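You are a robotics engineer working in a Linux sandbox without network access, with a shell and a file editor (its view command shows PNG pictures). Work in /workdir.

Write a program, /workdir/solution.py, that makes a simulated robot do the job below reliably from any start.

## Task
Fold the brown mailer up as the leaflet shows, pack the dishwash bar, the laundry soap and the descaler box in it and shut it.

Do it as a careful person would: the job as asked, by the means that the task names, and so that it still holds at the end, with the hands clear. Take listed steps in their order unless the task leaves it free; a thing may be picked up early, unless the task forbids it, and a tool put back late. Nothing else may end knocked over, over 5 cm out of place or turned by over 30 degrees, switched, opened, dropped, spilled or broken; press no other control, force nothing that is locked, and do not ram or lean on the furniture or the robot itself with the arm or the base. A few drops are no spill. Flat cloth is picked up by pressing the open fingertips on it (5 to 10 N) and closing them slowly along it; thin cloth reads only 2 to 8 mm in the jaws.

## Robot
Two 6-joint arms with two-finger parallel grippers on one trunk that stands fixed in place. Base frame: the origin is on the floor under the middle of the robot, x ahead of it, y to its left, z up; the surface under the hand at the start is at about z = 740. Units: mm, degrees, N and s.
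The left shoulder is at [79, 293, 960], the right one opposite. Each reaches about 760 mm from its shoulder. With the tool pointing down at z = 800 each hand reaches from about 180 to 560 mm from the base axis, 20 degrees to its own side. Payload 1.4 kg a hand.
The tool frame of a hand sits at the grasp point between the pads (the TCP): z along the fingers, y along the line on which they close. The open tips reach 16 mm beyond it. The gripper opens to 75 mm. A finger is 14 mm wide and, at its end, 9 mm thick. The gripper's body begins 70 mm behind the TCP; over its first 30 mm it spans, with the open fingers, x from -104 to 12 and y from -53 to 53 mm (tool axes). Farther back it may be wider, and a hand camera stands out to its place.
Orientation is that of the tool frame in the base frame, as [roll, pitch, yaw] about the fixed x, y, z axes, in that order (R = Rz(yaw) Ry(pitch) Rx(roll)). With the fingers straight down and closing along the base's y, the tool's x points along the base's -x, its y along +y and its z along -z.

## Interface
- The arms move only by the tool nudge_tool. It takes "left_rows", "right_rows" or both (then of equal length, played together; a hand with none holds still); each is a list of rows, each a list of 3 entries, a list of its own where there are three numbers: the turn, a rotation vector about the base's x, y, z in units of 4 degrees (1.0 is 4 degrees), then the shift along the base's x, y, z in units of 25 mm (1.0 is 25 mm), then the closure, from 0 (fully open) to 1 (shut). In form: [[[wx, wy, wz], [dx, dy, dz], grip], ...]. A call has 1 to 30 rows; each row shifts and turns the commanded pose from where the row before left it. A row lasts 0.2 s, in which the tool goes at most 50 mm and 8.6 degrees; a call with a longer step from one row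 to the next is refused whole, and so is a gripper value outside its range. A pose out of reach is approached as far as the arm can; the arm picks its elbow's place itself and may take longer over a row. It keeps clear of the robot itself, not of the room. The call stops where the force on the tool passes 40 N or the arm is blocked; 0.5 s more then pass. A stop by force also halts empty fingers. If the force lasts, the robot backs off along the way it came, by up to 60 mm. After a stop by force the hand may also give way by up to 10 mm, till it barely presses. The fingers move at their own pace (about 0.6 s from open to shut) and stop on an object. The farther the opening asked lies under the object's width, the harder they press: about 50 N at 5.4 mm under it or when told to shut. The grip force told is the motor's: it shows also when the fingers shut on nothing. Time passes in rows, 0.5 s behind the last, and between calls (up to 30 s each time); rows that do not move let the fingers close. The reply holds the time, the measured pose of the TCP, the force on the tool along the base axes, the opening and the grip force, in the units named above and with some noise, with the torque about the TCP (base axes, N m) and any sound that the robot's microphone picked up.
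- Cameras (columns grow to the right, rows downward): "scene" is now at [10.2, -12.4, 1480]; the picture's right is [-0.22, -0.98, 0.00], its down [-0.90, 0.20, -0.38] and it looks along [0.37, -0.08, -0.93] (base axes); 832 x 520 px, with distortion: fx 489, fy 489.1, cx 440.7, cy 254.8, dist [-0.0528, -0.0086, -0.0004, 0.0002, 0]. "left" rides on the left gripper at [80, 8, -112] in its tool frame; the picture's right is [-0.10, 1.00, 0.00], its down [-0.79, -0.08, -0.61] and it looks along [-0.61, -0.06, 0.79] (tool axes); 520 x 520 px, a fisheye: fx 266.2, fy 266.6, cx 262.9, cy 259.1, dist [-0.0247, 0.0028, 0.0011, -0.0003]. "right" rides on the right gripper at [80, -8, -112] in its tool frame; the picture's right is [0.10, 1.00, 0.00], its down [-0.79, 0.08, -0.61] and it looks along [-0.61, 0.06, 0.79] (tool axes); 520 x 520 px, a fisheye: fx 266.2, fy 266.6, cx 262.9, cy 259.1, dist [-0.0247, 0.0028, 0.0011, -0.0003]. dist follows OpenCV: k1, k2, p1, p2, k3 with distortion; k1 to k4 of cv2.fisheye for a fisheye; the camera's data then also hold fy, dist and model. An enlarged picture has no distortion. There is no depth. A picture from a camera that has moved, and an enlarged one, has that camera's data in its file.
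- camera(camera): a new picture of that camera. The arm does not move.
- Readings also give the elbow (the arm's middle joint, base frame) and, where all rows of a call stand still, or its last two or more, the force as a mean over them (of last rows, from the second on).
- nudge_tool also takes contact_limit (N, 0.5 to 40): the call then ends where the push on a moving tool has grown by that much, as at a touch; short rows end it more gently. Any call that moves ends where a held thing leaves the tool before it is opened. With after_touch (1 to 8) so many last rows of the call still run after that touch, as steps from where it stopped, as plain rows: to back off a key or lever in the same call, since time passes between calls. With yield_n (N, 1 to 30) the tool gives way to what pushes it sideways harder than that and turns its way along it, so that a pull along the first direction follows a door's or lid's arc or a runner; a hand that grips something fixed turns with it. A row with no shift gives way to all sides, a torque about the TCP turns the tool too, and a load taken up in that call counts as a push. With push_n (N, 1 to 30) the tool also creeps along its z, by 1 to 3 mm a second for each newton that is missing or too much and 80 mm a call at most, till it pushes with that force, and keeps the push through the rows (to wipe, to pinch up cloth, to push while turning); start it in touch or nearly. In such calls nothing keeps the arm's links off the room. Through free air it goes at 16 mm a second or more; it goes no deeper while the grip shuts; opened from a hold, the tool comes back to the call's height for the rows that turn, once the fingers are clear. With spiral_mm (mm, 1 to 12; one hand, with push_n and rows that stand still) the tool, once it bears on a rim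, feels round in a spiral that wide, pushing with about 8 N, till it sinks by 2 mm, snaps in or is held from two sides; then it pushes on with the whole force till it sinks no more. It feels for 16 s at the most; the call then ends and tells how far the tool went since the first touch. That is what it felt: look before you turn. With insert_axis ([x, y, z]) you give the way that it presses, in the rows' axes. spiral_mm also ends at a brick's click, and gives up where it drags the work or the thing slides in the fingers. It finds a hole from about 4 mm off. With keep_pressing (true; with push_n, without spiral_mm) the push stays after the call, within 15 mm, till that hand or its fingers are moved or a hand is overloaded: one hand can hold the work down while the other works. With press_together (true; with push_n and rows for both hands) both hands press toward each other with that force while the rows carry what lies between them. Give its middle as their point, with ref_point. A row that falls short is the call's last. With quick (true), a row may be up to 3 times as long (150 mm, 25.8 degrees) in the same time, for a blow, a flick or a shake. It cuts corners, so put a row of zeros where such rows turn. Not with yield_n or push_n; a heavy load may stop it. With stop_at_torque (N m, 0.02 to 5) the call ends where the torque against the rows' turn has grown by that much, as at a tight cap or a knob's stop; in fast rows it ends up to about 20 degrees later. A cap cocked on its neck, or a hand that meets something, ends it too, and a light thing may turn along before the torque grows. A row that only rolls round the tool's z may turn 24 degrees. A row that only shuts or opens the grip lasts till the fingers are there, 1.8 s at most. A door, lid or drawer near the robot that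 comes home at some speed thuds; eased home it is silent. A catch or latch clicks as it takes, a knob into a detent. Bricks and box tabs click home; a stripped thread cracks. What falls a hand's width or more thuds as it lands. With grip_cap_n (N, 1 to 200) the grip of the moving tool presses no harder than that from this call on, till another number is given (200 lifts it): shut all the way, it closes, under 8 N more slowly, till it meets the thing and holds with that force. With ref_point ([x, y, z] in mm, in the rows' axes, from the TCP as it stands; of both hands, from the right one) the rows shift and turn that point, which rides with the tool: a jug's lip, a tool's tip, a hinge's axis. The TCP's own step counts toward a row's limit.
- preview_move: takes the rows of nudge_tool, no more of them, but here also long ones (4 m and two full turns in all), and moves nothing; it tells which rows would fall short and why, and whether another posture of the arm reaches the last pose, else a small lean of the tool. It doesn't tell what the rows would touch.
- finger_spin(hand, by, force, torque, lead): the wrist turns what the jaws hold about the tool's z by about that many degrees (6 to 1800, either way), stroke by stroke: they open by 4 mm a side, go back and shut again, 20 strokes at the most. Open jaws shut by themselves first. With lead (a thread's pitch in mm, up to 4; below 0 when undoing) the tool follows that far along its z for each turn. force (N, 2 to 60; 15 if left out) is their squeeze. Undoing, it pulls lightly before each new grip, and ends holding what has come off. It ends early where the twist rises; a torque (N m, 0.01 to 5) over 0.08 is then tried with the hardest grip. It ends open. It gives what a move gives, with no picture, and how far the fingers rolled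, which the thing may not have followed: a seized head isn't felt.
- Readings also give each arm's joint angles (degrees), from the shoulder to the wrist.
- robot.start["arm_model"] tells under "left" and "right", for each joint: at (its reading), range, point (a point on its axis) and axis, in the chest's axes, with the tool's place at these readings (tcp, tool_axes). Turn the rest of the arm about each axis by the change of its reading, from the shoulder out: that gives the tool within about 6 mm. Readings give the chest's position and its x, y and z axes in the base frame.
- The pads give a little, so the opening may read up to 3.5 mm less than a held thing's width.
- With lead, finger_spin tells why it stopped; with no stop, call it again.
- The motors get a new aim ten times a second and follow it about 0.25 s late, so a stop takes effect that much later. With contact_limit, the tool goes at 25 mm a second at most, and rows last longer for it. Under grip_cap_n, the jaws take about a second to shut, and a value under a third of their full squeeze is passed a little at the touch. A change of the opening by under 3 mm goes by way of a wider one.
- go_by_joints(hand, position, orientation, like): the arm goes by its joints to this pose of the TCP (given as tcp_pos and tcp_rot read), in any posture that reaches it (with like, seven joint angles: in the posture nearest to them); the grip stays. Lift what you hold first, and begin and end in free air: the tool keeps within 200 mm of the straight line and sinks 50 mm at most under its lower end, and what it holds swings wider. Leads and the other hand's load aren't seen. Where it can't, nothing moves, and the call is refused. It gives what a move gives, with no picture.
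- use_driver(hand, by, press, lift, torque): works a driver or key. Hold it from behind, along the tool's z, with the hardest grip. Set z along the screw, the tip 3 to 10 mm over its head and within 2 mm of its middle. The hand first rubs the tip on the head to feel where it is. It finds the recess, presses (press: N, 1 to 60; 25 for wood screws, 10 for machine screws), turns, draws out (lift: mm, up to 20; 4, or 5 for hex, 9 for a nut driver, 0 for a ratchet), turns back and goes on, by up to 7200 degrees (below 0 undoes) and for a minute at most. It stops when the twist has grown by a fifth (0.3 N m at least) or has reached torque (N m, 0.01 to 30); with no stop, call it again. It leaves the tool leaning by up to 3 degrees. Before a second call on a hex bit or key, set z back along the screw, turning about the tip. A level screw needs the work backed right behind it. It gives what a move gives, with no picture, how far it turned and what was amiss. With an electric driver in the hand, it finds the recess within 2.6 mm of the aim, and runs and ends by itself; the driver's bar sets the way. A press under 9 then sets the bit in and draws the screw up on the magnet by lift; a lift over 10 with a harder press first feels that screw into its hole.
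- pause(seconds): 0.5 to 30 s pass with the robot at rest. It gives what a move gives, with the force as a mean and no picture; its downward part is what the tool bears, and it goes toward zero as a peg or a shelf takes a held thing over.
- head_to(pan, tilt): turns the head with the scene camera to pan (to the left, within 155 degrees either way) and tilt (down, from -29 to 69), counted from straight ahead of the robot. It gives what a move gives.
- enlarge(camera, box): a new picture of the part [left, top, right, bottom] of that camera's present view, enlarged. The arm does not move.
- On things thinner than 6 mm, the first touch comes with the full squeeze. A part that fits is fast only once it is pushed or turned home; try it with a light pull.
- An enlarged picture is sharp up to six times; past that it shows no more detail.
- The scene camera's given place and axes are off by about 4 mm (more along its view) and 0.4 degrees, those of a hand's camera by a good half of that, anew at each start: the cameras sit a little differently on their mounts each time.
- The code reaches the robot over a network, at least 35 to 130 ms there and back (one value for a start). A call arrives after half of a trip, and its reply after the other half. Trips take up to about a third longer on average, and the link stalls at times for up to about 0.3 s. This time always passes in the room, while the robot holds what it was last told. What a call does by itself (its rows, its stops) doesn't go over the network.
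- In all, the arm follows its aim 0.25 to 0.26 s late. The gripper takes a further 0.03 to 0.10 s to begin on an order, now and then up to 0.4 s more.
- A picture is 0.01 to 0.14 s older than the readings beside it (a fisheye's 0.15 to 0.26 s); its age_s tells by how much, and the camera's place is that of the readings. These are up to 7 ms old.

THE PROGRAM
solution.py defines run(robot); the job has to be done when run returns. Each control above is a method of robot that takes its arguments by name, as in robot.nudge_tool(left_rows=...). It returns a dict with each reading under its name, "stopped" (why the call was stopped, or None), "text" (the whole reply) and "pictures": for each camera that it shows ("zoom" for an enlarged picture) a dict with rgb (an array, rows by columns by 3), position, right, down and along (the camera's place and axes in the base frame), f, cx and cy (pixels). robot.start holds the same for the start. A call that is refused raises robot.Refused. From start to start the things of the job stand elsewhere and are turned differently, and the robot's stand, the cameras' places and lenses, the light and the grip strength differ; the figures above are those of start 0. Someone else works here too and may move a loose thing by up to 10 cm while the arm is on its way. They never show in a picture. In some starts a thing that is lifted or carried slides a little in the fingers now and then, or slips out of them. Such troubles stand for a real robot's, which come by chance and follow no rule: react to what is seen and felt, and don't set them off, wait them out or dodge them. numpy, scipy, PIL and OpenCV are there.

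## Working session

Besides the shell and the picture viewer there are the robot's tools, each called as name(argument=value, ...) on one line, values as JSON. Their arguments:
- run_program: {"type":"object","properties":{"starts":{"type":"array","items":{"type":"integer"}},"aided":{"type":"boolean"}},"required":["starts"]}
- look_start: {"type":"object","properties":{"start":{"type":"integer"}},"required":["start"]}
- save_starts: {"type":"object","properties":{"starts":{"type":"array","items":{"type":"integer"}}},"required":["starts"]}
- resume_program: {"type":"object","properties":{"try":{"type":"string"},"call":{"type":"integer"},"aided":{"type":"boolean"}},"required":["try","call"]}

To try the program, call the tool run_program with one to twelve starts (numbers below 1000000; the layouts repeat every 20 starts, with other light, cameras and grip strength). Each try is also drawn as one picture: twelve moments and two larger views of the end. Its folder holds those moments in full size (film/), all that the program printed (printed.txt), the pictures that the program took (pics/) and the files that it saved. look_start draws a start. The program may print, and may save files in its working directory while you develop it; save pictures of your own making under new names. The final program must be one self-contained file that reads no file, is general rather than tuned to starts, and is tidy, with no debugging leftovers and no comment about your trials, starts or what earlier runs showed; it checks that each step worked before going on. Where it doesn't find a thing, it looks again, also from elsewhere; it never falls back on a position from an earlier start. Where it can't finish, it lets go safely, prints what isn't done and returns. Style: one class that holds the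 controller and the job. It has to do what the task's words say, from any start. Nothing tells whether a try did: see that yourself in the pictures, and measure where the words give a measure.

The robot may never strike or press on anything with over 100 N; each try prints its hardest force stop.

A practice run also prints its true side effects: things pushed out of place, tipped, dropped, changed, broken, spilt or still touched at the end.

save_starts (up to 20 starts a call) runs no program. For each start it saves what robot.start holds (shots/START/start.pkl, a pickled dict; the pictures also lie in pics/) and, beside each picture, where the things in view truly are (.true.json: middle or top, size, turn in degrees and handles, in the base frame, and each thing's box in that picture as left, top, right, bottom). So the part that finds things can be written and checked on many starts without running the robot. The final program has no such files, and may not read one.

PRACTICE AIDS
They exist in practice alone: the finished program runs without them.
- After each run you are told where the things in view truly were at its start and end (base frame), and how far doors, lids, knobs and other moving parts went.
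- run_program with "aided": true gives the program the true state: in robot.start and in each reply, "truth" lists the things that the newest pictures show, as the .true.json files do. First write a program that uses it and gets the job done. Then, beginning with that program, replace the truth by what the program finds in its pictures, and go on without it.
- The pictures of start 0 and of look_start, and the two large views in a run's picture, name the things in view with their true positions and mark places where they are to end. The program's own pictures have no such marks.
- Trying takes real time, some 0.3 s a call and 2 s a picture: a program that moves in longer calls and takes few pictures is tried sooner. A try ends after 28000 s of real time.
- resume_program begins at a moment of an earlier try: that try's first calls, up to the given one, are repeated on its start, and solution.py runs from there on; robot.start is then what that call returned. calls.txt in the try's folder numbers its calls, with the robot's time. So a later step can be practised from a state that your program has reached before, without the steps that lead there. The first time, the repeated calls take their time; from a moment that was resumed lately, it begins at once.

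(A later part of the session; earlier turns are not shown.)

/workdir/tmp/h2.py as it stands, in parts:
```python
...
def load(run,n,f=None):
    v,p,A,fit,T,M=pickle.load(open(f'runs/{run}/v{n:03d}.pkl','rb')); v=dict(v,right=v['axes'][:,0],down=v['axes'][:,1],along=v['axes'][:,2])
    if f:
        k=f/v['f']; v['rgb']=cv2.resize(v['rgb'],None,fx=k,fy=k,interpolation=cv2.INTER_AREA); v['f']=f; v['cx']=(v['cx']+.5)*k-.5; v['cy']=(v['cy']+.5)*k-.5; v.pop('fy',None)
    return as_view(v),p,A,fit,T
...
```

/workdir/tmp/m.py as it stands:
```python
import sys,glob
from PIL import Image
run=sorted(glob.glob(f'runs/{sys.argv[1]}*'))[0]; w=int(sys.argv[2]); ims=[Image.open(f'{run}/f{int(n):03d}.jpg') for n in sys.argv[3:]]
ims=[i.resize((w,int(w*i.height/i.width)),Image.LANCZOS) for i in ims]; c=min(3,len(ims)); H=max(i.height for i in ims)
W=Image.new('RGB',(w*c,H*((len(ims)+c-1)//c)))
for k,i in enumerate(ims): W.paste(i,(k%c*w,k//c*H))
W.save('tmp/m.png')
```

View /workdir/tmp/v.png

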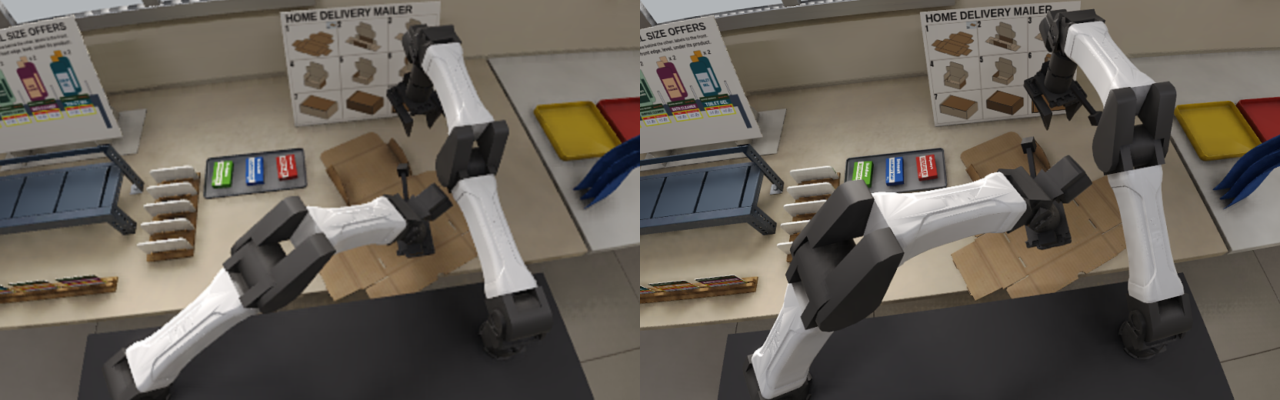

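View /workdir/runs/136_start10019/film.png

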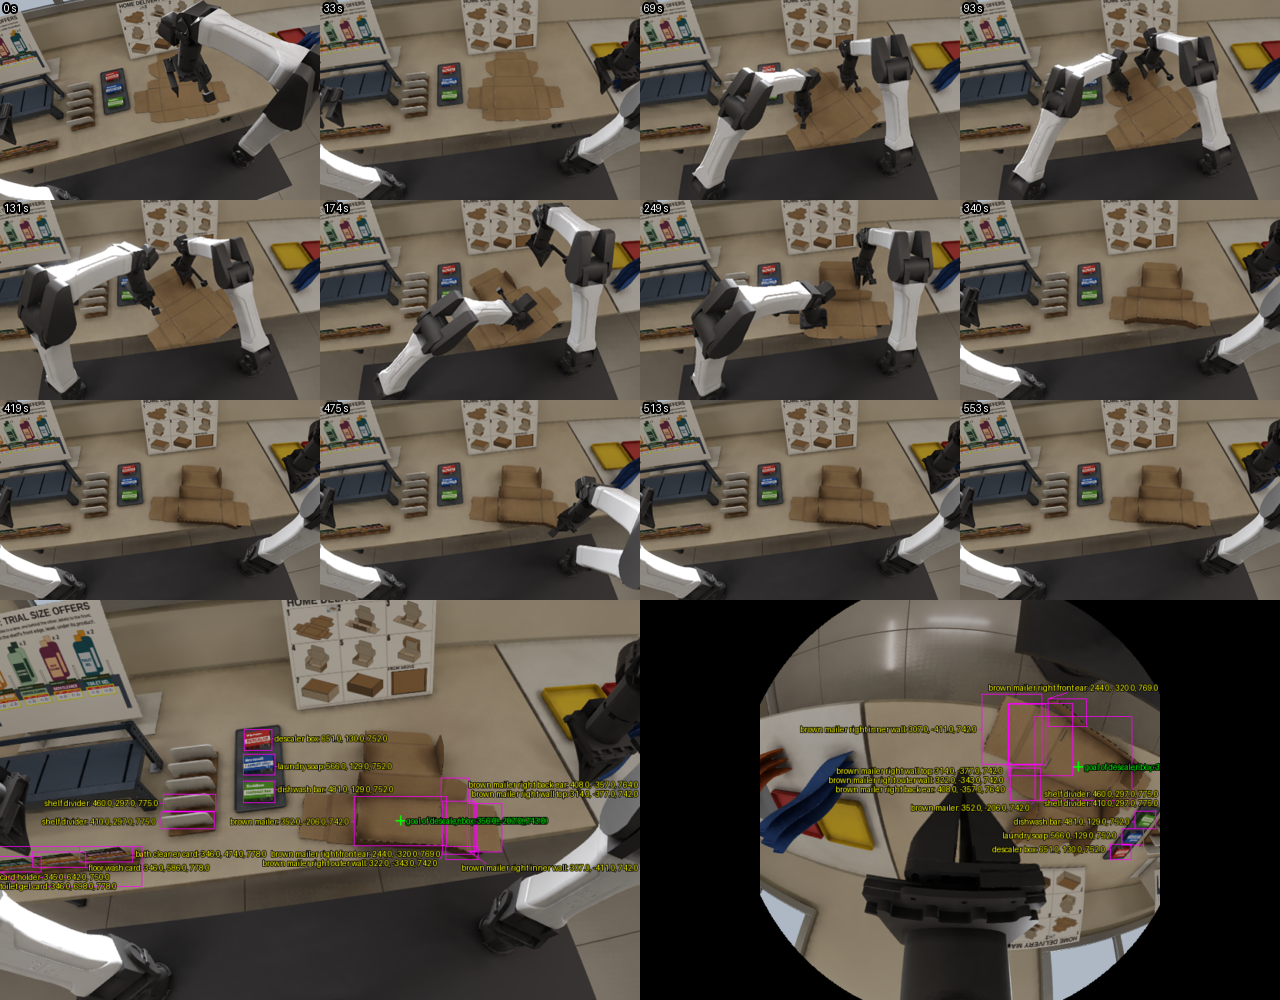

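```bash
cd /workdir && cat src/dev.py build.py; cat notes.py lg.py; cp solution.py tmp/keep_v3.py; python3 build.py x1 last=rfe
```

```text
    def note(self,*a): pass
import pickle, base64, zlib
np.set_printoptions(precision=1,suppress=True,linewidth=220)
I=lambda v: ','.join(str(int(round(x))) for x in v)
class Spy:
    def __init__(s,robot,n0=0): s.r=robot; s.n=n0; s.start=robot.start; s.Refused=robot.Refused; s.truth={}; s.log=[]; s.eat(robot.start)
    def eat(s,r):
        for t in r.get('truth',[]): s.truth[t['name']]=dict(t,n=s.n)
    def __getattr__(s,k):
        def f(**kw):
            r=getattr(s.r,k)(**kw); s.n+=1; s.eat(r); s.log.append((s.n,k,{a:b for a,b in r.items() if a not in('pictures','arm_model')}))
            if r.get('stopped'): open('notes.txt','a').write(f"STOP {s.n} {r['stopped'][:200]}\n"); print('(stop',s.n,'slid' if 'left the tool' in r['stopped'] else r['stopped'][11:50],end=') ')
            for l in r['text'].split('\n'):
                if 'out of reach' in l: print('(SHORT',s.n,l[:5],l[l.find('(row'):][:90],end=') ')
                if 'sound' in l.lower() or 'click' in l or 'thud' in l: print('(',s.n,l[:60],end=') ')
            return r
        return f
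def draw(view,pose,angles,fit=None,k=1.5):
    im=cv2.resize(np.asarray(view['rgb']),None,fx=k,fy=k,interpolation=cv2.INTER_CUBIC); F=panel_frames(angles)
    for n,(V,_,_) in RIMS.items():
        r,o=F[n]; u=(project(view,(V@r.T+o)@pose[0].T+pose[1])+.5)*k-.5
        cv2.polylines(im,[np.round(np.clip(u,-4000,4000)*8).astype(np.int32)],True,(0,255,255),1,cv2.LINE_AA,3)
    if fit:
        for p,g,l in zip(fit['pixels'],fit['good'],fit['lit']):
            if l: cv2.circle(im,tuple(np.round((p+.5)*k-.5).astype(int).tolist()),1,(0,0,255) if g else (255,0,0),-1)
    return im
KEEP=('state','covariance','angles','aim','grip','frame','mount','tip_shift')
class Dev(MailerPacker):
    def __init__(s,robot,saved=None):
        if saved is None: super().__init__(Spy(robot)); return
        D=pickle.loads(zlib.decompress(base64.b64decode(saved))); s.robot=Spy(robot,D.pop('n')); s.reading=D.pop('reading'); s.robot.start=dict(robot.start,arm_model=D.pop('arm_model')); s.__dict__.update(dict(settled=set(),carried=None),**D)
    def mark(s,name):
        D={k:v for k,v in s.__dict__.items() if k not in('robot','reading')}; D.update(n=s.robot.n,arm_model=s.robot.start['arm_model'],reading={k:v for k,v in s.reading.items() if k not in('pictures','truth','text')})
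        open(f'mark_{name}.txt','w').write(f'{s.robot.n} '+base64.b64encode(zlib.compress(pickle.dumps(D))).decode()); s.summary(name)
    def summary(s,name):
        T=s.true_angles(); keys={'wr':['right wing'],'wl':['left wing'],'z':['back','lid'],'start':['front'],'front':['front'],'lfe':['left front ear'],'lbe':['left back ear'],'rfe':['right front ear'],'rbe':['right back ear','back','front'],'stood':['right outer','front'],'right':['right top','right inner'],'second':['left outer'],'left':['left top','left inner'],'lid':['lid'],'tuck':['tuck'],'tucked':['lid'],'shut':['lid','back']}.get(name,[])
        print(f'[{name}',s.robot.n,*['%.0f/%.0f'%(s.angles.get(k,0),T.get(k,-1)) for k in keys],end='] ' if s.hush else ']\n'); open('notes.txt','a').write(f'MARK {name} {s.robot.n} {s.tr(True)}\n')
    last={}; tag=''

    def tr(s,full=False):
        T=s.robot.truth; M=T.get('brown mailer',{}); now={''.join(w[0] for w in n.split()[2:]):round(t['now']) for n,t in T.items() if 'now' in t}
        now['M']=(*map(round,M.get('centre',[0,0])[:2]),round(M.get('yaw',0)),M.get('tilt'))
        A=' '.join(f'{k}={v}'.replace(', ',',') for k,v in now.items() if (v if full else v!=s.last.get(k,0))); s.last=now
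        return A
    quiet=()
    def note(s,tag,*hands):
        if tag[0]=='!': print('\n',s.robot.n,s.tag,tag); tag=tag[:20]
        if tag.split()[0] in s.quiet or s.hush:
            open('notes.txt','a').write(' '.join(map(str,s.line(tag,hands)))+'\n'); return
        print(*s.line(tag,hands))
    hush=False
    def line(s,tag,hands):
        return (s.robot.n,tag,*[f"{h[0]}:{I(s.where(h)[0])} lag{I(s.lag(h))} F{I(s.mailer_pose()[0].T@s.reading[h+'_contact_force'])} w{s.reading[h+'_gripper_width']}" for h in hands],s.tr())
    cheat=False
    def true_angles(s):
        N={'front':'front wall','back':'back wall','lid':'lid','tuck':'tuck flap'}
        for h in HANDS: N.update({f'{h} back ear':f'{h} back ear',f'{h} front ear':f'{h} front ear',f'{h} wing':f'{h} lid wing',f'{h} outer':f'{h} outer wall',f'{h} top':f'{h} wall top',f'{h} inner':f'{h} inner wall'})
        return {k:s.a(v) for k,v in N.items() if s.a(v) is not None}
    def absorb(s,camera,view,slack,loose=None,others=()):
        if s.cheat: s.angles.update(s.true_angles()); loose={n:1. for n in s.angles}
        p=s.mailer_pose(); A=dict(s.angles); f=super().absorb(camera,view,slack,loose,others)
        pickle.dump(({k:v for k,v in view.items() if k not in('light','brown','red','busy','black','grey')},p,A,f,s.true_angles(),s.robot.truth.get('brown mailer')),open(f'v{s.robot.n:03d}.pkl','wb'))
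        if f is None: print('(nofit',s.robot.n,camera[0],end=') '); cv2.imwrite(f'f{s.robot.n:03d}.jpg',draw(view,p,A)[...,::-1]); return f
        cv2.imwrite(f'f{s.robot.n:03d}.jpg',draw(view,f['pose'],f['angles'],f)[...,::-1])
        print(file=open('notes.txt','a') if 'look' in s.quiet else None,*('  look',s.robot.n,camera,f['found'],'%.2f'%f['share'],'M',I(s.state[18:]),' '.join(''.join(w[0] for w in n.split())+'=%.0f'%a for n,a in s.angles.items() if a)))
        return f
    def touch_down(s,hand,place,axes,depth=15.):
        z=super().touch_down(hand,place,axes,depth)
        if 'touch' not in s.quiet: print('  touch',hand,np.array(place,float),'%.1f'%(z-place[2]),'lean %.0f'%np.degrees(np.arccos(-axes[2,2])),'Fz',s.reading[hand+'_contact_force'][2])
        return z
    def find_fingertips(s,hand,view):
        r=super().find_fingertips(hand,view)
        if not r: print('(notips',hand,end=') ')
        return r
    def shot(s,P=(0,0,40),half=200):
        v=s.view_of('scene'); R,t=s.mailer_pose(); c=R@np.array(P,float)+t
        s.enlarged('scene',v,[c+[0,half,0],c-[0,half,0]],0)
    def send(s,poses,step=45.,restarts=4,moving=None,**o):
        r=super().send(poses,step,restarts,moving,**o); W={}
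        for h in HANDS:
            R,t=s.frame.get(h) or s.mailer_pose(); a,p=s.offset_pose(h,s.aim[h],1); W[h]=(s.where(h)[0],R.T@(p+a@TIP-t))
        s.robot.log[-1][2]['where']=W; return r
    def aim_for(s,hand,way):
        p=super().aim_for(hand,way); q=s.offset_pose(hand,s.to_base(hand,way.tips,way.axes),-1,None if way.force is None else s.mailer_pose()[0]@way.force); d=angle_between(p[0],q[0])
        if d>1: open('notes.txt','a').write(f'BENT {s.robot.n} {s.tag} {hand} {d:.0f}\n')
        return p
    def inspect(s,*o):
        super().inspect(*o); T=s.true_angles(); bad={n:(round(a),round(T[n])) for n,a in s.angles.items() if abs(a-T.get(n,a))>4 and not(a>70 and n[-3:] in('top','ner','ear') and abs(a-T[n])<15)}
        if bad: open('notes.txt','a').write(f'inspect {s.robot.n} seen/true {bad}\n')
    def a(s,n): return s.robot.truth.get('brown mailer '+n,{}).get('now')
    def done(s): pickle.dump(s.robot.log,open('log.pkl','wb'))
import sys,glob,os
# build.py experiment [run:mark ...]
s=''.join(open(f).read() for f in sorted(glob.glob('src/[a-x]_*.py')))+open('src/dev.py').read()
s=s.replace('np.where(free, 1, 0.25))}','np.where(free, 1, 0.25)), "good": good, "lit": lit, "pixels": pixels + normals * offset[:, None]}')
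saved={}
ARGS=dict(a.split('=') for a in sys.argv[2:] if '=' in a)
for a in sys.argv[2:]:
    if '=' in a: continue
    r,m=a.split(':'); run=sorted(glob.glob(f'runs/{r}*'))[0]; n,b=open(f'{run}/mark_{m}.txt').read().split(); saved[a]=b; print('resume',os.path.basename(run),n)
s+=f'\nSAVED={saved!r}\nARGS={ARGS!r}\n'+open(f'dev/{sys.argv[1]}.py').read()+'''
def run(robot):
    key=None
    if SAVED:
        def off(k):
            r=pickle.loads(zlib.decompress(base64.b64decode(SAVED[k])))['reading']
            return abs(r['t']-robot.start['t'])+sum(np.abs(np.array(r[h+'_tcp_pos'])-robot.start[h+'_tcp_pos']).sum() for h in HANDS)
        key=min(SAVED,key=off)
    d=Dev(robot,SAVED.get(key)); d.key=key
    try: main(d)
    except RuntimeError as e: print('GAVE UP',e); d.note('end',*HANDS)
    finally: d.done()
'''
open('solution.py','w').write(s); compile(s,'s','exec')
import sys,glob,re
run=sorted(glob.glob(f'runs/{sys.argv[1]}*start{sys.argv[2]}'))[0]; a,b=int(sys.argv[3]),int(sys.argv[4]); pat=sys.argv[5] if len(sys.argv)>5 else '.'
for l in open(run+'/notes.txt'):
    m=re.search(r'\d+',re.sub(r'^MARK \w+','',l))
    if m and a<=int(m[0])<=b and re.search(pat,l):
        if l.startswith('  look') and pat=='.': l=' '.join(l.split()[:7])+'\n'
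        print(l[:230],end='')
import pickle,sys,glob,numpy as np
from scipy.spatial.transform import Rotation as Rot
np.set_printoptions(precision=1,suppress=True,linewidth=220)
run=sorted(glob.glob('runs/*'))[-1] if sys.argv[1]=='last' else sorted(glob.glob(f'runs/{sys.argv[1]}*'))[0]
L=pickle.load(open(run+'/log.pkl','rb')); h=sys.argv[2]; a,b=int(sys.argv[3]),int(sys.argv[4])
M=None
for i,tag,r in L:
    for t in r.get('truth',[]):
        if t['name']=='brown mailer': M=t
    if not a<=i<=b or h+'_tcp_pos' not in r: continue
    MR=Rot.from_euler('z',M['yaw'],degrees=True).as_matrix(); MO=np.r_[M['centre'][:2],740]
    R=Rot.from_euler('xyz',r[h+'_tcp_rot'],degrees=True).as_matrix(); p=np.array(r[h+'_tcp_pos'])
    A={''.join(w[0] for w in t['name'].split()[2:]):t['now'] for t in r.get('truth',[]) if abs(t.get('now',0))>.25}
    W=r.get('where',{}).get(h)
    print(i,r['t'],*(('aim',W[1],'tip',W[0]) if W else ('read',MR.T@(p+16*R[:,2]-MO))),'F',MR.T@r[h+'_contact_force'],'w',r[h+'_gripper_width'],M['centre'][:2],M['yaw'],A,(r['stopped'] or '')[:30])
```

run_program(starts=[5009,10019], aided=true)

```text
start 5009: the program ran to its end; ended at 166 s after 113 calls; force stops 1, the hardest at 143 N; side effects: none; picture: runs/137_start5009/film.png
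truly, at the start (base frame, mm): brown mailer middle [383.0, -268.0, 741.0], turned -71.0 degrees; dishwash bar middle [559.0, 227.0, 752.0], turned 176.0 degrees; brown mailer inside top [387.0, -267.0, 743.0], turned -71.0 degrees; laundry soap middle [558.0, 142.0, 752.0], turned 180.0 degrees; descaler box middle [558.0, 57.0, 752.0], turned -177.0 degrees; bath cleaner card middle [296.0, 524.0, 778.0], turned -90.0 degrees; shelf divider middle [360.0, 347.0, 775.0], turned 0.0 degrees; shelf divider middle [410.0, 347.0, 775.0], turned 0.0 degrees; brown mailer left outer wall middle [337.0, -136.0, 741.0], turned to 0.0 degrees (shut 90.0, open 0.0); brown mailer left front ear middle [247.0, -173.0, 741.0], turned to -0.0 degrees (shut 90.0, open 0.0); brown mailer left wall top middle [326.0, -103.0, 741.0], turned to 0.0 degrees (shut 90.0, open 0.0); brown mailer left inner wall middle [314.0, -71.0, 741.0], turned to 0.0 degrees (shut 90.0, open 0.0); floor wash card middle [296.0, 636.0, 778.0], turned -90.0 degrees; shelf divider middle [460.0, 347.0, 775.0], turned 0.0 degrees; brown mailer front wall middle [291.0, -300.0, 741.0], turned to 0.0 degrees (shut 90.0, open 0.0); brown mailer left back ear middle [430.0, -109.0, 741.0], turned to 0.0 degrees (shut 90.0, open 0.0)
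truly, at the end (base frame, mm): brown mailer middle [334.0, -222.0, 742.0], turned -70.0 degrees; dishwash bar middle [559.0, 227.0, 752.0], turned 176.0 degrees; brown mailer inside top [338.0, -221.0, 743.0], turned -70.0 degrees; laundry soap middle [558.0, 142.0, 752.0], turned 180.0 degrees; descaler box middle [558.0, 57.0, 752.0], turned -177.0 degrees; brown mailer right back ear middle [471.0, -316.0, 742.0], turned to 0.2 degrees (shut 90.0, open 0.0); brown mailer right lid wing middle [551.0, -246.0, 765.0], turned to 93.4 degrees (shut 90.0, open 0.0); brown mailer right wall top middle [393.0, -387.0, 742.0], turned to -0.0 degrees (shut 90.0, open 0.0); brown mailer right outer wall middle [381.0, -354.0, 742.0], turned to 0.2 degrees (shut 90.0, open 0.0); brown mailer right inner wall middle [405.0, -419.0, 742.0], turned to -0.0 degrees (shut 90.0, open 0.0); brown mailer lid middle [517.0, -156.0, 742.0], turned to -0.0 degrees (shut 90.0, open 0.0); brown mailer back wall middle [426.0, -189.0, 742.0], turned to -0.0 degrees (shut 90.0, open 0.0); brown mailer tuck flap middle [604.0, -125.0, 742.0], turned to 0.1 degrees (shut 90.0, open 0.0); bath cleaner card middle [296.0, 524.0, 778.0], turned -90.0 degrees; brown mailer right front ear middle [289.0, -382.0, 742.0], turned to 0.1 degrees (shut 90.0, open 0.0); brown mailer left lid wing middle [486.0, -66.0, 765.0], turned to 93.9 degrees (shut 90.0, open 0.0)
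truly, parts that move: brown mailer left outer wall turns from 90 (shut) to 0 (open) degrees: 0 at the start, 0 to 0 on the way, 0 at the end; brown mailer left front ear turns from 90 (shut) to 0 (open) degrees: -0 at the start, -0 to -0 on the way, 0 at the end; brown mailer left wall top turns from 90 (shut) to 0 (open) degrees: 0 at the start, 0 to 0 on the way, 0 at the end; brown mailer left inner wall turns from 90 (shut) to 0 (open) degrees: 0 at the start, 0 to 0 on the way, -0 at the end; brown mailer front wall turns from 90 (shut) to 0 (open) degrees: 0 at the start, 0 to 0.1 on the way, 0.1 at the end; brown mailer left back ear turns from 90 (shut) to 0 (open) degrees: 0 at the start, -0.1 to 0.1 on the way, 0.1 at the end; brown mailer right front ear turns from 90 (shut) to 0 (open) degrees: -0 at the start, -0 to 0.1 on the way, 0.1 at the end; brown mailer right outer wall turns from 90 (shut) to 0 (open) degrees: 0 at the start, 0 to 0.3 on the way, 0.2 at the end
[ready 25] [wr 66 94/94] [wl 94 93/94] 
 103 z ! the mailer has moved
(stop 104 row 2 (left hand): the force on the too) (stop 107 row 1 (right hand): the arm was blocked) (stop 108 row 2 (right hand): the arm was blocked) (SHORT 108 right (row 1: joint 3, 4 at its end (1 is at the shoulder); short by 12.0 mm and 1.0 degrees)) (SHORT 111 right (row 1: joint 3, 4 at its end (1 is at the shoulder); short by 28.0 mm and 2.0 degrees)) (SHORT 113 right (row 1: joint 3, 4 at its end (1 is at the shoulder); short by 40.0 mm and 3.0 degrees)) GAVE UP the right hand was stopped on its way

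start 10019: the program ran to its end; ended at 421 s after 280 calls; force stops 1, the hardest at 40 N; side effects: none; picture: runs/137_start10019/film.png
truly, at the start (base frame, mm): brown mailer middle [432.0, -200.0, 741.0], turned -97.0 degrees; dishwash bar middle [481.0, 129.0, 752.0], turned -93.0 degrees; brown mailer inside top [436.0, -201.0, 743.0], turned -97.0 degrees; laundry soap middle [566.0, 129.0, 752.0], turned -90.0 degrees; descaler box middle [651.0, 130.0, 752.0], turned -86.0 degrees; bath cleaner card middle [346.0, 474.0, 778.0], turned -90.0 degrees; floor wash card middle [346.0, 586.0, 778.0], turned -90.0 degrees; brown mailer front wall middle [335.0, -188.0, 741.0], turned to 0.0 degrees (shut 90.0, open 0.0); brown mailer left front ear middle [353.0, -54.0, 741.0], turned to -0.0 degrees (shut 90.0, open 0.0); shelf divider middle [410.0, 297.0, 775.0], turned 0.0 degrees; brown mailer right front ear middle [320.0, -322.0, 741.0], turned to -0.0 degrees (shut 90.0, open 0.0); shelf divider middle [460.0, 297.0, 775.0], turned 0.0 degrees; card holder middle [345.0, 642.0, 750.0], turned -90.0 degrees; brown mailer left outer wall middle [450.0, -61.0, 741.0], turned to 0.0 degrees (shut 90.0, open 0.0); toilet gel card middle [346.0, 698.0, 778.0], turned -90.0 degrees; brown mailer left wall top middle [454.0, -27.0, 741.0], turned to 0.0 degrees (shut 90.0, open 0.0)
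truly, at the end (base frame, mm): brown mailer middle [360.0, -209.0, 742.0], turned -105.0 degrees; dishwash bar middle [481.0, 129.0, 752.0], turned -93.0 degrees; brown mailer inside top [364.0, -210.0, 743.0], turned -105.0 degrees; laundry soap middle [566.0, 129.0, 752.0], turned -90.0 degrees; descaler box middle [651.0, 130.0, 752.0], turned -86.0 degrees; bath cleaner card middle [346.0, 474.0, 778.0], turned -90.0 degrees; floor wash card middle [346.0, 586.0, 778.0], turned -90.0 degrees; brown mailer right inner wall middle [307.0, -411.0, 742.0], turned to -0.0 degrees (shut 90.0, open 0.0); brown mailer right wall top middle [315.0, -378.0, 742.0], turned to -0.1 degrees (shut 90.0, open 0.0); brown mailer right front ear middle [292.0, -296.0, 777.0], turned to 96.6 degrees (shut 90.0, open 0.0); brown mailer right back ear middle [406.0, -360.0, 767.0], turned to -4.8 degrees (shut 90.0, open 0.0); brown mailer right outer wall middle [324.0, -344.0, 742.0], turned to 0.1 degrees (shut 90.0, open 0.0); card holder middle [345.0, 642.0, 750.0], turned -90.0 degrees; shelf divider middle [410.0, 297.0, 775.0], turned 0.0 degrees; toilet gel card middle [346.0, 698.0, 778.0], turned -90.0 degrees; brown mailer right lid wing middle [494.0, -344.0, 815.0], turned to 90.1 degrees (shut 90.0, open 0.0)
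truly, parts that move: brown mailer front wall turns from 90 (shut) to 0 (open) degrees: 0 at the start, -0.2 to 147.3 on the way, 77.9 at the end; brown mailer left front ear turns from 90 (shut) to 0 (open) degrees: -0 at the start, -28.8 to 154.7 on the way, 91 at the end; brown mailer right front ear turns from 90 (shut) to 0 (open) degrees: -0 at the start, -28.8 to 162.5 on the way, 96.6 at the end; brown mailer left outer wall turns from 90 (shut) to 0 (open) degrees: 0 at the start, -0.1 to 1.8 on the way, -0 at the end; brown mailer left wall top turns from 90 (shut) to 0 (open) degrees: 0 at the start, 0 to 0.4 on the way, 0.2 at the end; brown mailer right inner wall turns from 90 (shut) to 0 (open) degrees: 0 at the start, -0.1 to 0 on the way, -0 at the end; brown mailer right wall top turns from 90 (shut) to 0 (open) degrees: 0 at the start, -0.1 to 0 on the way, -0.1 at the end; brown mailer right outer wall turns from 90 (shut) to 0 (open) degrees: 0 at the start, 0 to 0.4 on the way, 0.1 at the end
[ready 25] [wr 76 94/94] [wl 103 92/92] [z 131 72/72 -67/-68] [start 163 25/24] (stop 173 row 8 (right hand): the force on the to) [front 185 87/87] [lfe 209 92/92] [lbe 233 91/92] (SHORT 243 right (row 4: the arm would meet the robot's body; short by 21.0 mm and 0.0 degrees)) 
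 243 rfe ! the right hand was stopped on its way
[rfe 280 96/97]
```

```bash
cd /workdir && python3 - <<'E'
import pickle,numpy as np
np.set_printoptions(precision=0,suppress=True,linewidth=220)
L=pickle.load(open('runs/137_start5009/log.pkl','rb'))
for i,tag,r in L:
    if i>=94 and 'left_tcp_pos' in r:
        print(i,tag,r['t'],'L',np.array(r['left_tcp_pos']),np.array(r['left_joint angles']),'F',np.array(r['left_contact_force']),'| R',np.array(r['right_tcp_pos']),np.array(r['right_joint angles']),'el',np.array(r['right_elbow']),'F',np.array(r['right_contact_force']),(r['stopped'] or '')[:150])
E
python3 notes.py 137 5009 90 115; python3 notes.py 137 10019 230 280; python3 tmp/m.py 137_start5009 640 97 103
```

```text
95 nudge_tool 137.7 L [ 268.  478. 1000.] [-35.   8.   0.  92.  80.  90. -35.] F [-1.  1. -1.] | R [ 496. -373.  907.] [ -7.  46.   0.  56.  74.  90. -27.] el [ 268. -325. 1144.] F [-4.  0. -1.] 
96 nudge_tool 142.6 L [ 357. -234.  844.] [ 63.  57.   0.  58.  36.  84. -92.] F [-2.  4. -0.] | R [ 496. -373.  908.] [ -7.  46.   0.  56.  74.  90. -27.] el [ 268. -325. 1144.] F [-2.  1. -0.] 
98 nudge_tool 144.1 L [ 354. -231.  773.] [ 64.  62.   0.  65.  24.  84. -92.] F [-0. -0.  1.] | R [ 496. -373.  908.] [ -7.  46.   0.  56.  74.  90. -27.] el [ 268. -325. 1144.] F [-1.  0. -1.] 
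99 nudge_tool 145.1 L [ 355. -234.  760.] [ 64.  64.   0.  64.  22.  84. -92.] F [-2.  3.  4.] | R [ 496. -373.  908.] [ -7.  46.   0.  56.  74.  90. -27.] el [ 268. -325. 1144.] F [-1.  0. -1.] 
100 nudge_tool 146.9 L [ 356. -223.  755.] [ 63.  64.   0.  65.  23.  84. -93.] F [-1. -2. 12.] | R [ 496. -373.  908.] [ -7.  46.   0.  56.  74.  90. -27.] el [ 271. -326. 1141.] F [-1.  1. -0.] 
101 nudge_tool 148.5 L [ 356. -222.  752.] [ 63.  64.   0.  65.  23.  84. -93.] F [-5.  0. 21.] | R [ 496. -373.  908.] [ -7.  46.   0.  56.  74.  90. -27.] el [ 271. -326. 1141.] F [-2.  1.  0.] 
102 nudge_tool 149.8 L [ 356. -222.  752.] [ 63.  64.   0.  65.  23.  85. -93.] F [-4.  0. 20.] | R [ 538. -264.  833.] [  6.  69.   0.  31.  79.  91. -14.] el [ 324. -275. 1056.] F [-6. -2. -2.] 
104 nudge_tool 151.6 L [ 354. -234.  761.] [  65.   64.    0.   65.   24.   89. -111.] F [-7. 13.  6.] | R [ 554. -331.  758.] [ -2.  86.   0.  13.  80.  92. -14.] el [ 343. -307.  982.] F [ 4. -3. 15.] stopped in row 2 (left hand): the force on the tool passed its limit at 143 N (the readings are from after the stop) (forearm on the other arm); the c
105 nudge_tool 152.4 L [ 357. -233.  762.] [  64.   64.    0.   65.   25.   89. -111.] F [-3.  4.  2.] | R [ 554. -330.  760.] [ -2.  87.   0.  11.  82.  91. -14.] el [ 342. -305.  974.] F [-1. -0. -1.] 
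106 nudge_tool 153.7 L [ 344. -210.  815.] [  65.   52.    0.   75.   26.   89. -111.] F [ 1. -3. -2.] | R [ 554. -330.  760.] [ -2.  86.   0.  12.  81.  91. -14.] el [ 342. -311.  977.] F [-0.  0. -2.] 
107 nudge_tool 155.2 L [ 344. -210.  815.] [  65.   52.    0.   75.   26.   89. -111.] F [-0.  2.  1.] | R [ 548. -329.  763.] [ -2.  92.   0.   1.  88.  91. -14.] el [ 343. -308.  952.] F [-5. -1. -2.] stopped in row 1 (right hand): the arm was blocked; the commanded pose is now the measured one
108 nudge_tool 156.6 L [ 344. -210.  816.] [  65.   52.    0.   75.   26.   89. -111.] F [-1.  1.  1.] | R [ 562. -329.  778.] [ -2.  89.   0.   2.  86.  91. -14.] el [ 344. -306.  964.] F [ 1. -0.  1.] stopped in row 2 (right hand): the arm was blocked; the commanded pose is now the measured one
109 nudge_tool 157.7 L [ 345. -208.  902.] [  64.   46.    0.   66.   42.   89. -112.] F [-0.  1. -2.] | R [ 558. -329.  775.] [ -2.  90.   0.   2.  86.  91. -14.] el [ 346. -306.  960.] F [-0.  0. -0.] 
110 nudge_tool 163.1 L [ 269.  480. 1002.] [-35.   9.   0.  90.  81.  90. -35.] F [1. 0. 0.] | R [ 555. -329.  773.] [ -2.  90.   0.   2.  87.  91. -14.] el [ 345. -309.  963.] F [-1. -1. -0.] 
111 nudge_tool 164.0 L [ 269.  480. 1002.] [-35.   9.   0.  90.  81.  90. -35.] F [-0.  0. -0.] | R [ 557. -329.  789.] [ -2.  88.   0.   2.  88.  91. -14.] el [ 343. -308.  970.] F [ 4. -0.  1.] 
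112 nudge_tool 165.4 L [ 269.  480. 1002.] [-35.   9.   0.  90.  81.  90. -35.] F [-0. -1. -1.] | R [ 556. -329.  789.] [ -2.  88.   0.   1.  88.  91. -14.] el [ 343. -309.  970.] F [ 4. -1.  1.] 
113 nudge_tool 166.3 L [ 269.  480. 1002.] [-35.   9.   0.  90.  81.  90. -35.] F [-0. -0. -0.] | R [ 554. -329.  790.] [ -2.  87.   0.   3.  88.  91. -14.] el [ 344. -308.  976.] F [-4.  0. -1.] 
look 94 scene 385 0.94 M 324,-227,-71
MARK wl 94 rlw=93 llw=94 M=(332,-223,-70,0)
look 97 left 143 0.75 M 320,-227,-71
101 press 7.0 l:18,24,-2 lag45,4,36 F-2,-4,21 w0.0 M=(333,-221,-70,0)
look 103 right 176 0.69 M 345,-218,-70
103 ! the mailer has mov l:17,2,0 lag45,4,36 F-2,-4,20 w0.0 r:103,149,73 lag6,25,-2 F-1,-6,-2 w59.7 
STOP 104 stopped in row 2 (left hand): the force on the tool passed its limit at 143 N (the readings are from after the stop) (forearm on the other arm); the commanded pose is now the measured one
BENT 106 z right 2
STOP 107 stopped in row 1 (right hand): the arm was blocked; the commanded pose is now the measured one
BENT 107 z right 4
STOP 108 stopped in row 2 (right hand): the arm was blocked; the commanded pose is now the measured one
113 end l:-686,167,244 lag0,-1,2 F0,0,0 w0.0 r:167,142,29 lag0,0,0 F-1,-3,-1 w59.8 M=(334,-222,-70,0)
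look 233 scene 579 0.94 M 370,-201,-103
MARK lbe 233 fw=76 lfe=92 rfe=-13 bw=62 l=-67 rbe=-5 rlw=90 lbe=92 llw=91 M=(361,-210,-105,0)
look 236 left 405 0.87 M 368,-205,-103
240 press 5.3 l:-58,-33,-2 lag18,4,20 F-1,2,19 w0.2 lbe=91
look 242 right 327 0.89 M 369,-203,-103
243 ! the right hand was l:-55,-33,0 lag18,4,20 F-2,1,19 w0.2 r:140,-128,39 lag0,0,0 F0,-1,1 w0.0 
look 256 scene 584 0.94 M 371,-201,-103
look 259 left 408 0.86 M 367,-204,-103
263 press 5.8 l:-59,-30,0 lag17,6,20 F0,1,18 w0.2 
look 265 right 320 0.88 M 369,-202,-103
267 follow [-1. -4. -0.] r:153,-67,31 lag2,-4,1 F1,0,0 w0.0 fw=88 rfe=20
268 follow [ 0. -1. -0.] r:146,-45,32 lag3,-2,0 F3,-3,0 w0.0 fw=90 rfe=45
269 follow [ 1. -0. -0.] r:128,-30,33 lag3,0,0 F2,-2,1 w0.0 fw=92 rfe=72
270 follow [-1.  3. -0.] r:109,-29,34 lag5,0,1 F2,-2,0 w0.0 fw=90 rfe=101
271 follow [-1.  4.  0.] r:88,-37,36 lag4,1,0 F1,1,0 w0.0 fw=84 rfe=137
272 follow [-2.  2.  0.] r:72,-50,34 lag3,2,-2 F1,2,0 w0.0 fw=78 rfe=162
272 right front ear r:72,-50,34 lag3,2,-2 F1,2,0 w0.0 
275 right front ear r:103,-33,98 lag0,0,0 F-1,1,-2 w0.0 rfe=97
look 280 scene 579 0.92 M 370,-199,-103
MARK rfe 280 fw=78 lfe=91 rfe=97 bw=62 l=-67 rbe=-5 rlw=90 lbe=89 llw=91 M=(360,-209,-105,0)
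```

View /workdir/tmp/m.png

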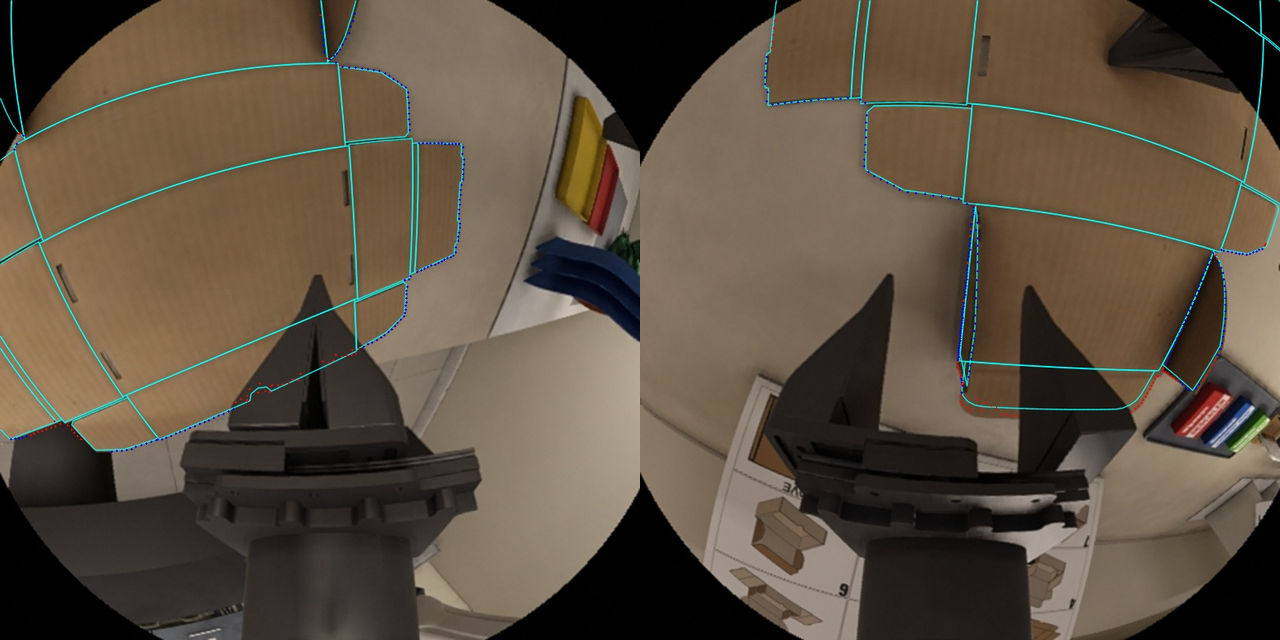

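```bash
cd /workdir && python3 - <<'E'
import pickle,numpy as np
np.set_printoptions(precision=0,suppress=True,linewidth=220)
L=pickle.load(open('runs/137_start5009/log.pkl','rb'))
for i,tag,r in L:
    if i in (101,102,103,104,105): print(i,tag,r['text'][:1300],'\n',r.get('where'),'\n')
E
python3 -c "
import json,glob
for f in sorted(glob.glob('runs/137_start5009/pics/*right.json'))[-1:]: print(f,json.load(open(f)))"; sed -n 1,40p dry.py
```

```text
101 nudge_tool t: 148.5
left_tcp_pos: [355.7, -222.5, 752.3]
left_tcp_rot: [152.1, 3.5, 21.6]
left_contact_force: [-4.9, 0.5, 21.1]
left_mean force: [-4.12, 0.74, 18.45]
left_moment: [-0.02, 0.02, 0.01]
left_gripper_width: 0.0
left_finger_force: 44.3
left_joint angles: [63.2, 63.9, 0.0, 65.4, 23.1, 84.5, -93.0]
left_elbow: [177.9, 69.2, 1077.7]
right_tcp_pos: [495.7, -372.8, 907.5]
right_tcp_rot: [-178.6, 3.9, -160.0]
right_contact_force: [-1.5, 1.1, 0.1]
right_mean force: [-1.1, 0.17, -0.21]
right_moment: [0.0, -0.01, 0.01]
right_gripper_width: 0.0
right_finger_force: 44.1
right_joint angles: [-7.1, 46.4, 0.0, 55.5, 74.0, 89.5, -27.0]
right_elbow: [271.0, -326.1, 1140.9]
left joints allow a turn about the tool's z of: [20.0, -210.0]
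chest position: [-0.2, 0.1, 960.1]
chest axes: [[1.0, 0.0, 0.0003], [0.0, 1.0, -0.0002], [-0.0003, 0.0002, 1.0]]
head pan, tilt: [-8.0, 60.1] 
 None 

102 nudge_tool t: 149.8
left_tcp_pos: [355.7, -222.5, 752.3]
left_tcp_rot: [152.1, 3.4, 21.6]
left_contact_force: [-4.3, 0.2, 20.2]
left_moment: [-0.05, 0.01, 0.03]
left_gripper_width: 0.0
left_finger_force: 44.9
left_joint angles: [63.2, 63.9, 0.0, 65.4, 23.1, 84.6, -93.0]
left_elbow: [174.6, 71.2, 1072.9]
right_tcp_pos: [537.9, -264.3, 833.4]
right_tcp_rot: [-178.7, 0.8, -160.4]
right_contact_force: [-5.9, -1.5, -2.0]
right_moment: [0.04, -0.42, -0.05]
right_gripper_width: 59.7
right_finger_force: 0.1
right_joint angles: [5.9, 68.6, 0.0, 31.1, 79.2, 91.1, -13.7]
right_elbow: [324.3, -275.1, 1056.5]
right joints allow a turn about the tool's z of: [130.0, -100.0]
chest position: [-0.2, 0.1, 960.1]
chest axes: [[1.0, 0.0, 0.0003], [0.0, 1.0, -0.0002], [-0.0003, 0.0002, 1.0]]
head pan, tilt: [-8.0, 60.1] 
 {'left': (array([18., 24., -2.]), array([-27.,  20., -38.])), 'right': (array([104., 180.,  75.]), array([ 98., 154.,  78.]))} 

103 camera taken 
 None 

104 nudge_tool t: 151.6
left_tcp_pos: [353.6, -234.0, 760.9]
left_tcp_rot: [154.6, -8.6, 5.9]
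left_contact_force: [-6.8, 12.7, 5.9]
left_moment: [0.25, 0.17, 0.0]
left_gripper_width: 0.0
left_finger_force: 0.1
left_joint angles: [64.8, 64.0, 0.0, 64.9, 24.4, 89.2, -111.0]
left_elbow: [170.2, 67.0, 1075.6]
right_tcp_pos: [554.1, -331.3, 757.6]
right_tcp_rot: [-178.4, 0.3, -167.8]
right_contact_force: [3.5, -3.0, 14.9]
right_moment: [0.47, 0.0, -0.07]
right_gripper_width: 59.5
right_finger_force: 0.0
right_joint angles: [-1.9, 86.0, 0.0, 13.3, 80.0, 91.5, -14.1]
right_elbow: [343.1, -306.9, 981.9]
left joints allow a turn about the tool's z of: [0.0, -10.0]
right joints allow a turn about the tool's z of: [130.0, -100.0]
the left forearm leant on something, up to 134 N
chest position: [-0.1, 0.1, 960.1]
chest axes: [[1.0, -0.0003, 0.0002], [0.0003, 1.0, -0.0003], [-0.0002, 0.0003, 1.0]]
head pan, tilt: [-8.0, 60.1]
hardest press of base, trunk or arm so far: 98 N
stops so far: 1, the hardest at 143 N
stopped in row 2 (left hand): the force on the tool passed its limit at 143 N (the readings are from after the stop) (forearm on the other arm); the commanded pose is now the measured one 
 {'left': (array([26., -4.,  9.]), array([26., -4.,  9.])), 'right': (array([169., 140.,  -3.]), array([169., 140.,  -3.]))} 

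105 nudge_tool t: 152.4
left_tcp_pos: [356.8, -233.1, 762.2]
left_tcp_rot: [154.5, -8.6, 6.0]
left_contact_force: [-3.2, 3.7, 2.4]
left_mean force: [-1.73, 3.59, 2.41]
left_moment: [0.05, 0.02, 0.02]
left_gripper_width: 0.0
left_finger_force: 0.0
left_joint angles: [64.5, 63.9, 0.0, 64.7, 24.6, 89.0, -111.3]
left_elbow: [169.6, 67.3, 1075.1]
right_tcp_pos: [553.9, -330.2, 759.9]
right_tcp_rot: [-178.6, 0.3, -167.7]
right_contact_force: [-1.3, -0.5, -1.4]
right_mean force: [-0.09, -0.72, -1.81]
right_moment: [0.02, 0.03, 0.02]
right_gripper_width: 59.8
right_finger_force: 0.0
right_joint angles: [-1.8, 86.9, 0.0, 10.9, 81.5, 91.3, -14.1]
right_elbow: [342.1, -305.1, 974.5]
left joints allow a turn about the tool's z of: [0.0, -10.0]
the left forearm leant on something, up to 25 N
chest position: [0.1, 0.0, 960.1]
chest axes: [[1.0, 0.0, 0.0], [0.0, 1.0, 0.0], [0.0, 0.0, 1.0]]
head pan, tilt: [-8.0, 60.1]
hardest press of base, trunk or arm so far: 98 N
stops so far: 1, the hardest at 143 N 
 {'left': (array([27., -1., 10.]), array([26., -4.,  9.])), 'right': (array([168., 140.,  -1.]), array([169., 140.,  -3.]))} 

runs/137_start5009/pics/123_right.json {'position': [464.7, -297.6, 943.9], 'right': [-0.4267, 0.9039, -0.0277], 'down': [0.6958, 0.3478, 0.6283], 'along': [0.5777, 0.2488, -0.7774], 'f': 266.2, 'cx': 262.9, 'cy': 259.1, 'fy': 266.6, 'dist': [-0.0247, 0.0028, 0.0011, -0.0003], 'model': 'fisheye', 'age_s': 0.231}
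# dry run of solution.py (dev build) with an ideal arm and no sight
import coll,sys,os,pickle,zlib,base64,runpy,numpy as np,traceback
from scipy.spatial.transform import Rotation as Rot
G=runpy.run_path('/workdir/solution.py'); G=G['run'].__globals__
os.makedirs('/tmp/dry',exist_ok=True); os.chdir('/tmp/dry')
S=pickle.load(open('/workdir/shots/14/start.pkl','rb'))
LIMIT=int(sys.argv[1]) if __name__=='__main__' else 28
class Fake:
    Refused=Exception
    def __init__(s): s.start=S
    def nudge_tool(s,**kw):
        d=s.d; r=dict(d.reading); r.update(stopped=None,text=''); d.clicks+=1; n=0
        n=len(kw.get('left_rows') or kw['right_rows']); pose={h:d.read_pose(h) for h in('left','right')}; worst=(999,); bad={}
        for k in range(n):
            for h in pose:
                rows=kw.get(h+'_rows')
                if not rows: continue
                R,p=pose[h]; w,t,g=rows[k]
                assert np.linalg.norm(w)*4<8.6 and np.linalg.norm(t)*25<50 and -1e-9<=g<=1+1e-9,(w,t,g)
                R=Rot.from_rotvec(np.array(w)*4,degrees=True).as_matrix()@R; p=p+25*np.array(t); pose[h]=R,p
                if True:
                    q,m=d.inverse(h,(R,p))
                    if m>1 or q[2]<29: bad[h]=('row',k,p.round(),q.round(),round(m,1))
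                    r[h+'_joint angles']=list(np.insert(q,2,0)); d.reading=dict(r)
                r[h+'_tcp_pos']=p; r[h+'_tcp_rot']=Rot.from_matrix(R).as_euler('xyz',degrees=True); r[h+'_gripper_width']=max(75*(1-g),Dry.w); r[h+'_contact_force']=np.zeros(3)
            if k%2==1 or k==n-1: worst=min(worst,coll.clearance(S['arm_model'],*[np.array(r[h+'_joint angles'])[coll.J] for h in pose],*[r[h+'_gripper_width'] for h in pose])+(k,))
            for h in pose:
                R,p=pose[h]
                if p[0]>320 or p[2]>900 or not kw.get(h+'_rows'): continue
                c=min(np.hypot(max(q[0][0]-171,0),max(q[0][2]-828,0))-q[1] for q in coll.hand_spheres(R,p+16*R[:,2],r[h+'_gripper_width'],h))
                if c<19: bad[h+' plate']=min(round(c),bad.get(h+' plate',99))
        where=[f.name+str(f.lineno) for f in traceback.extract_stack() if f.name not in('<module>','main','go','move','send','f','nudge_tool','attempt')]
        if bad: print('   DRY reach',bad,where)
        if worst[0]<LIMIT-8: print('   DRY near',worst,where)
        r['t']=round(r['t']+.2*n+.6,1); return r
    def pause(s,seconds): return s.d.reading
    def head_to(s,**k): return s.d.reading
G['find_product']=lambda v,n,c,s,f=0:Dry.me.products[n]
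class Dry(G['Dev']):
    def view_of(s,*a): Dry.me=s
```

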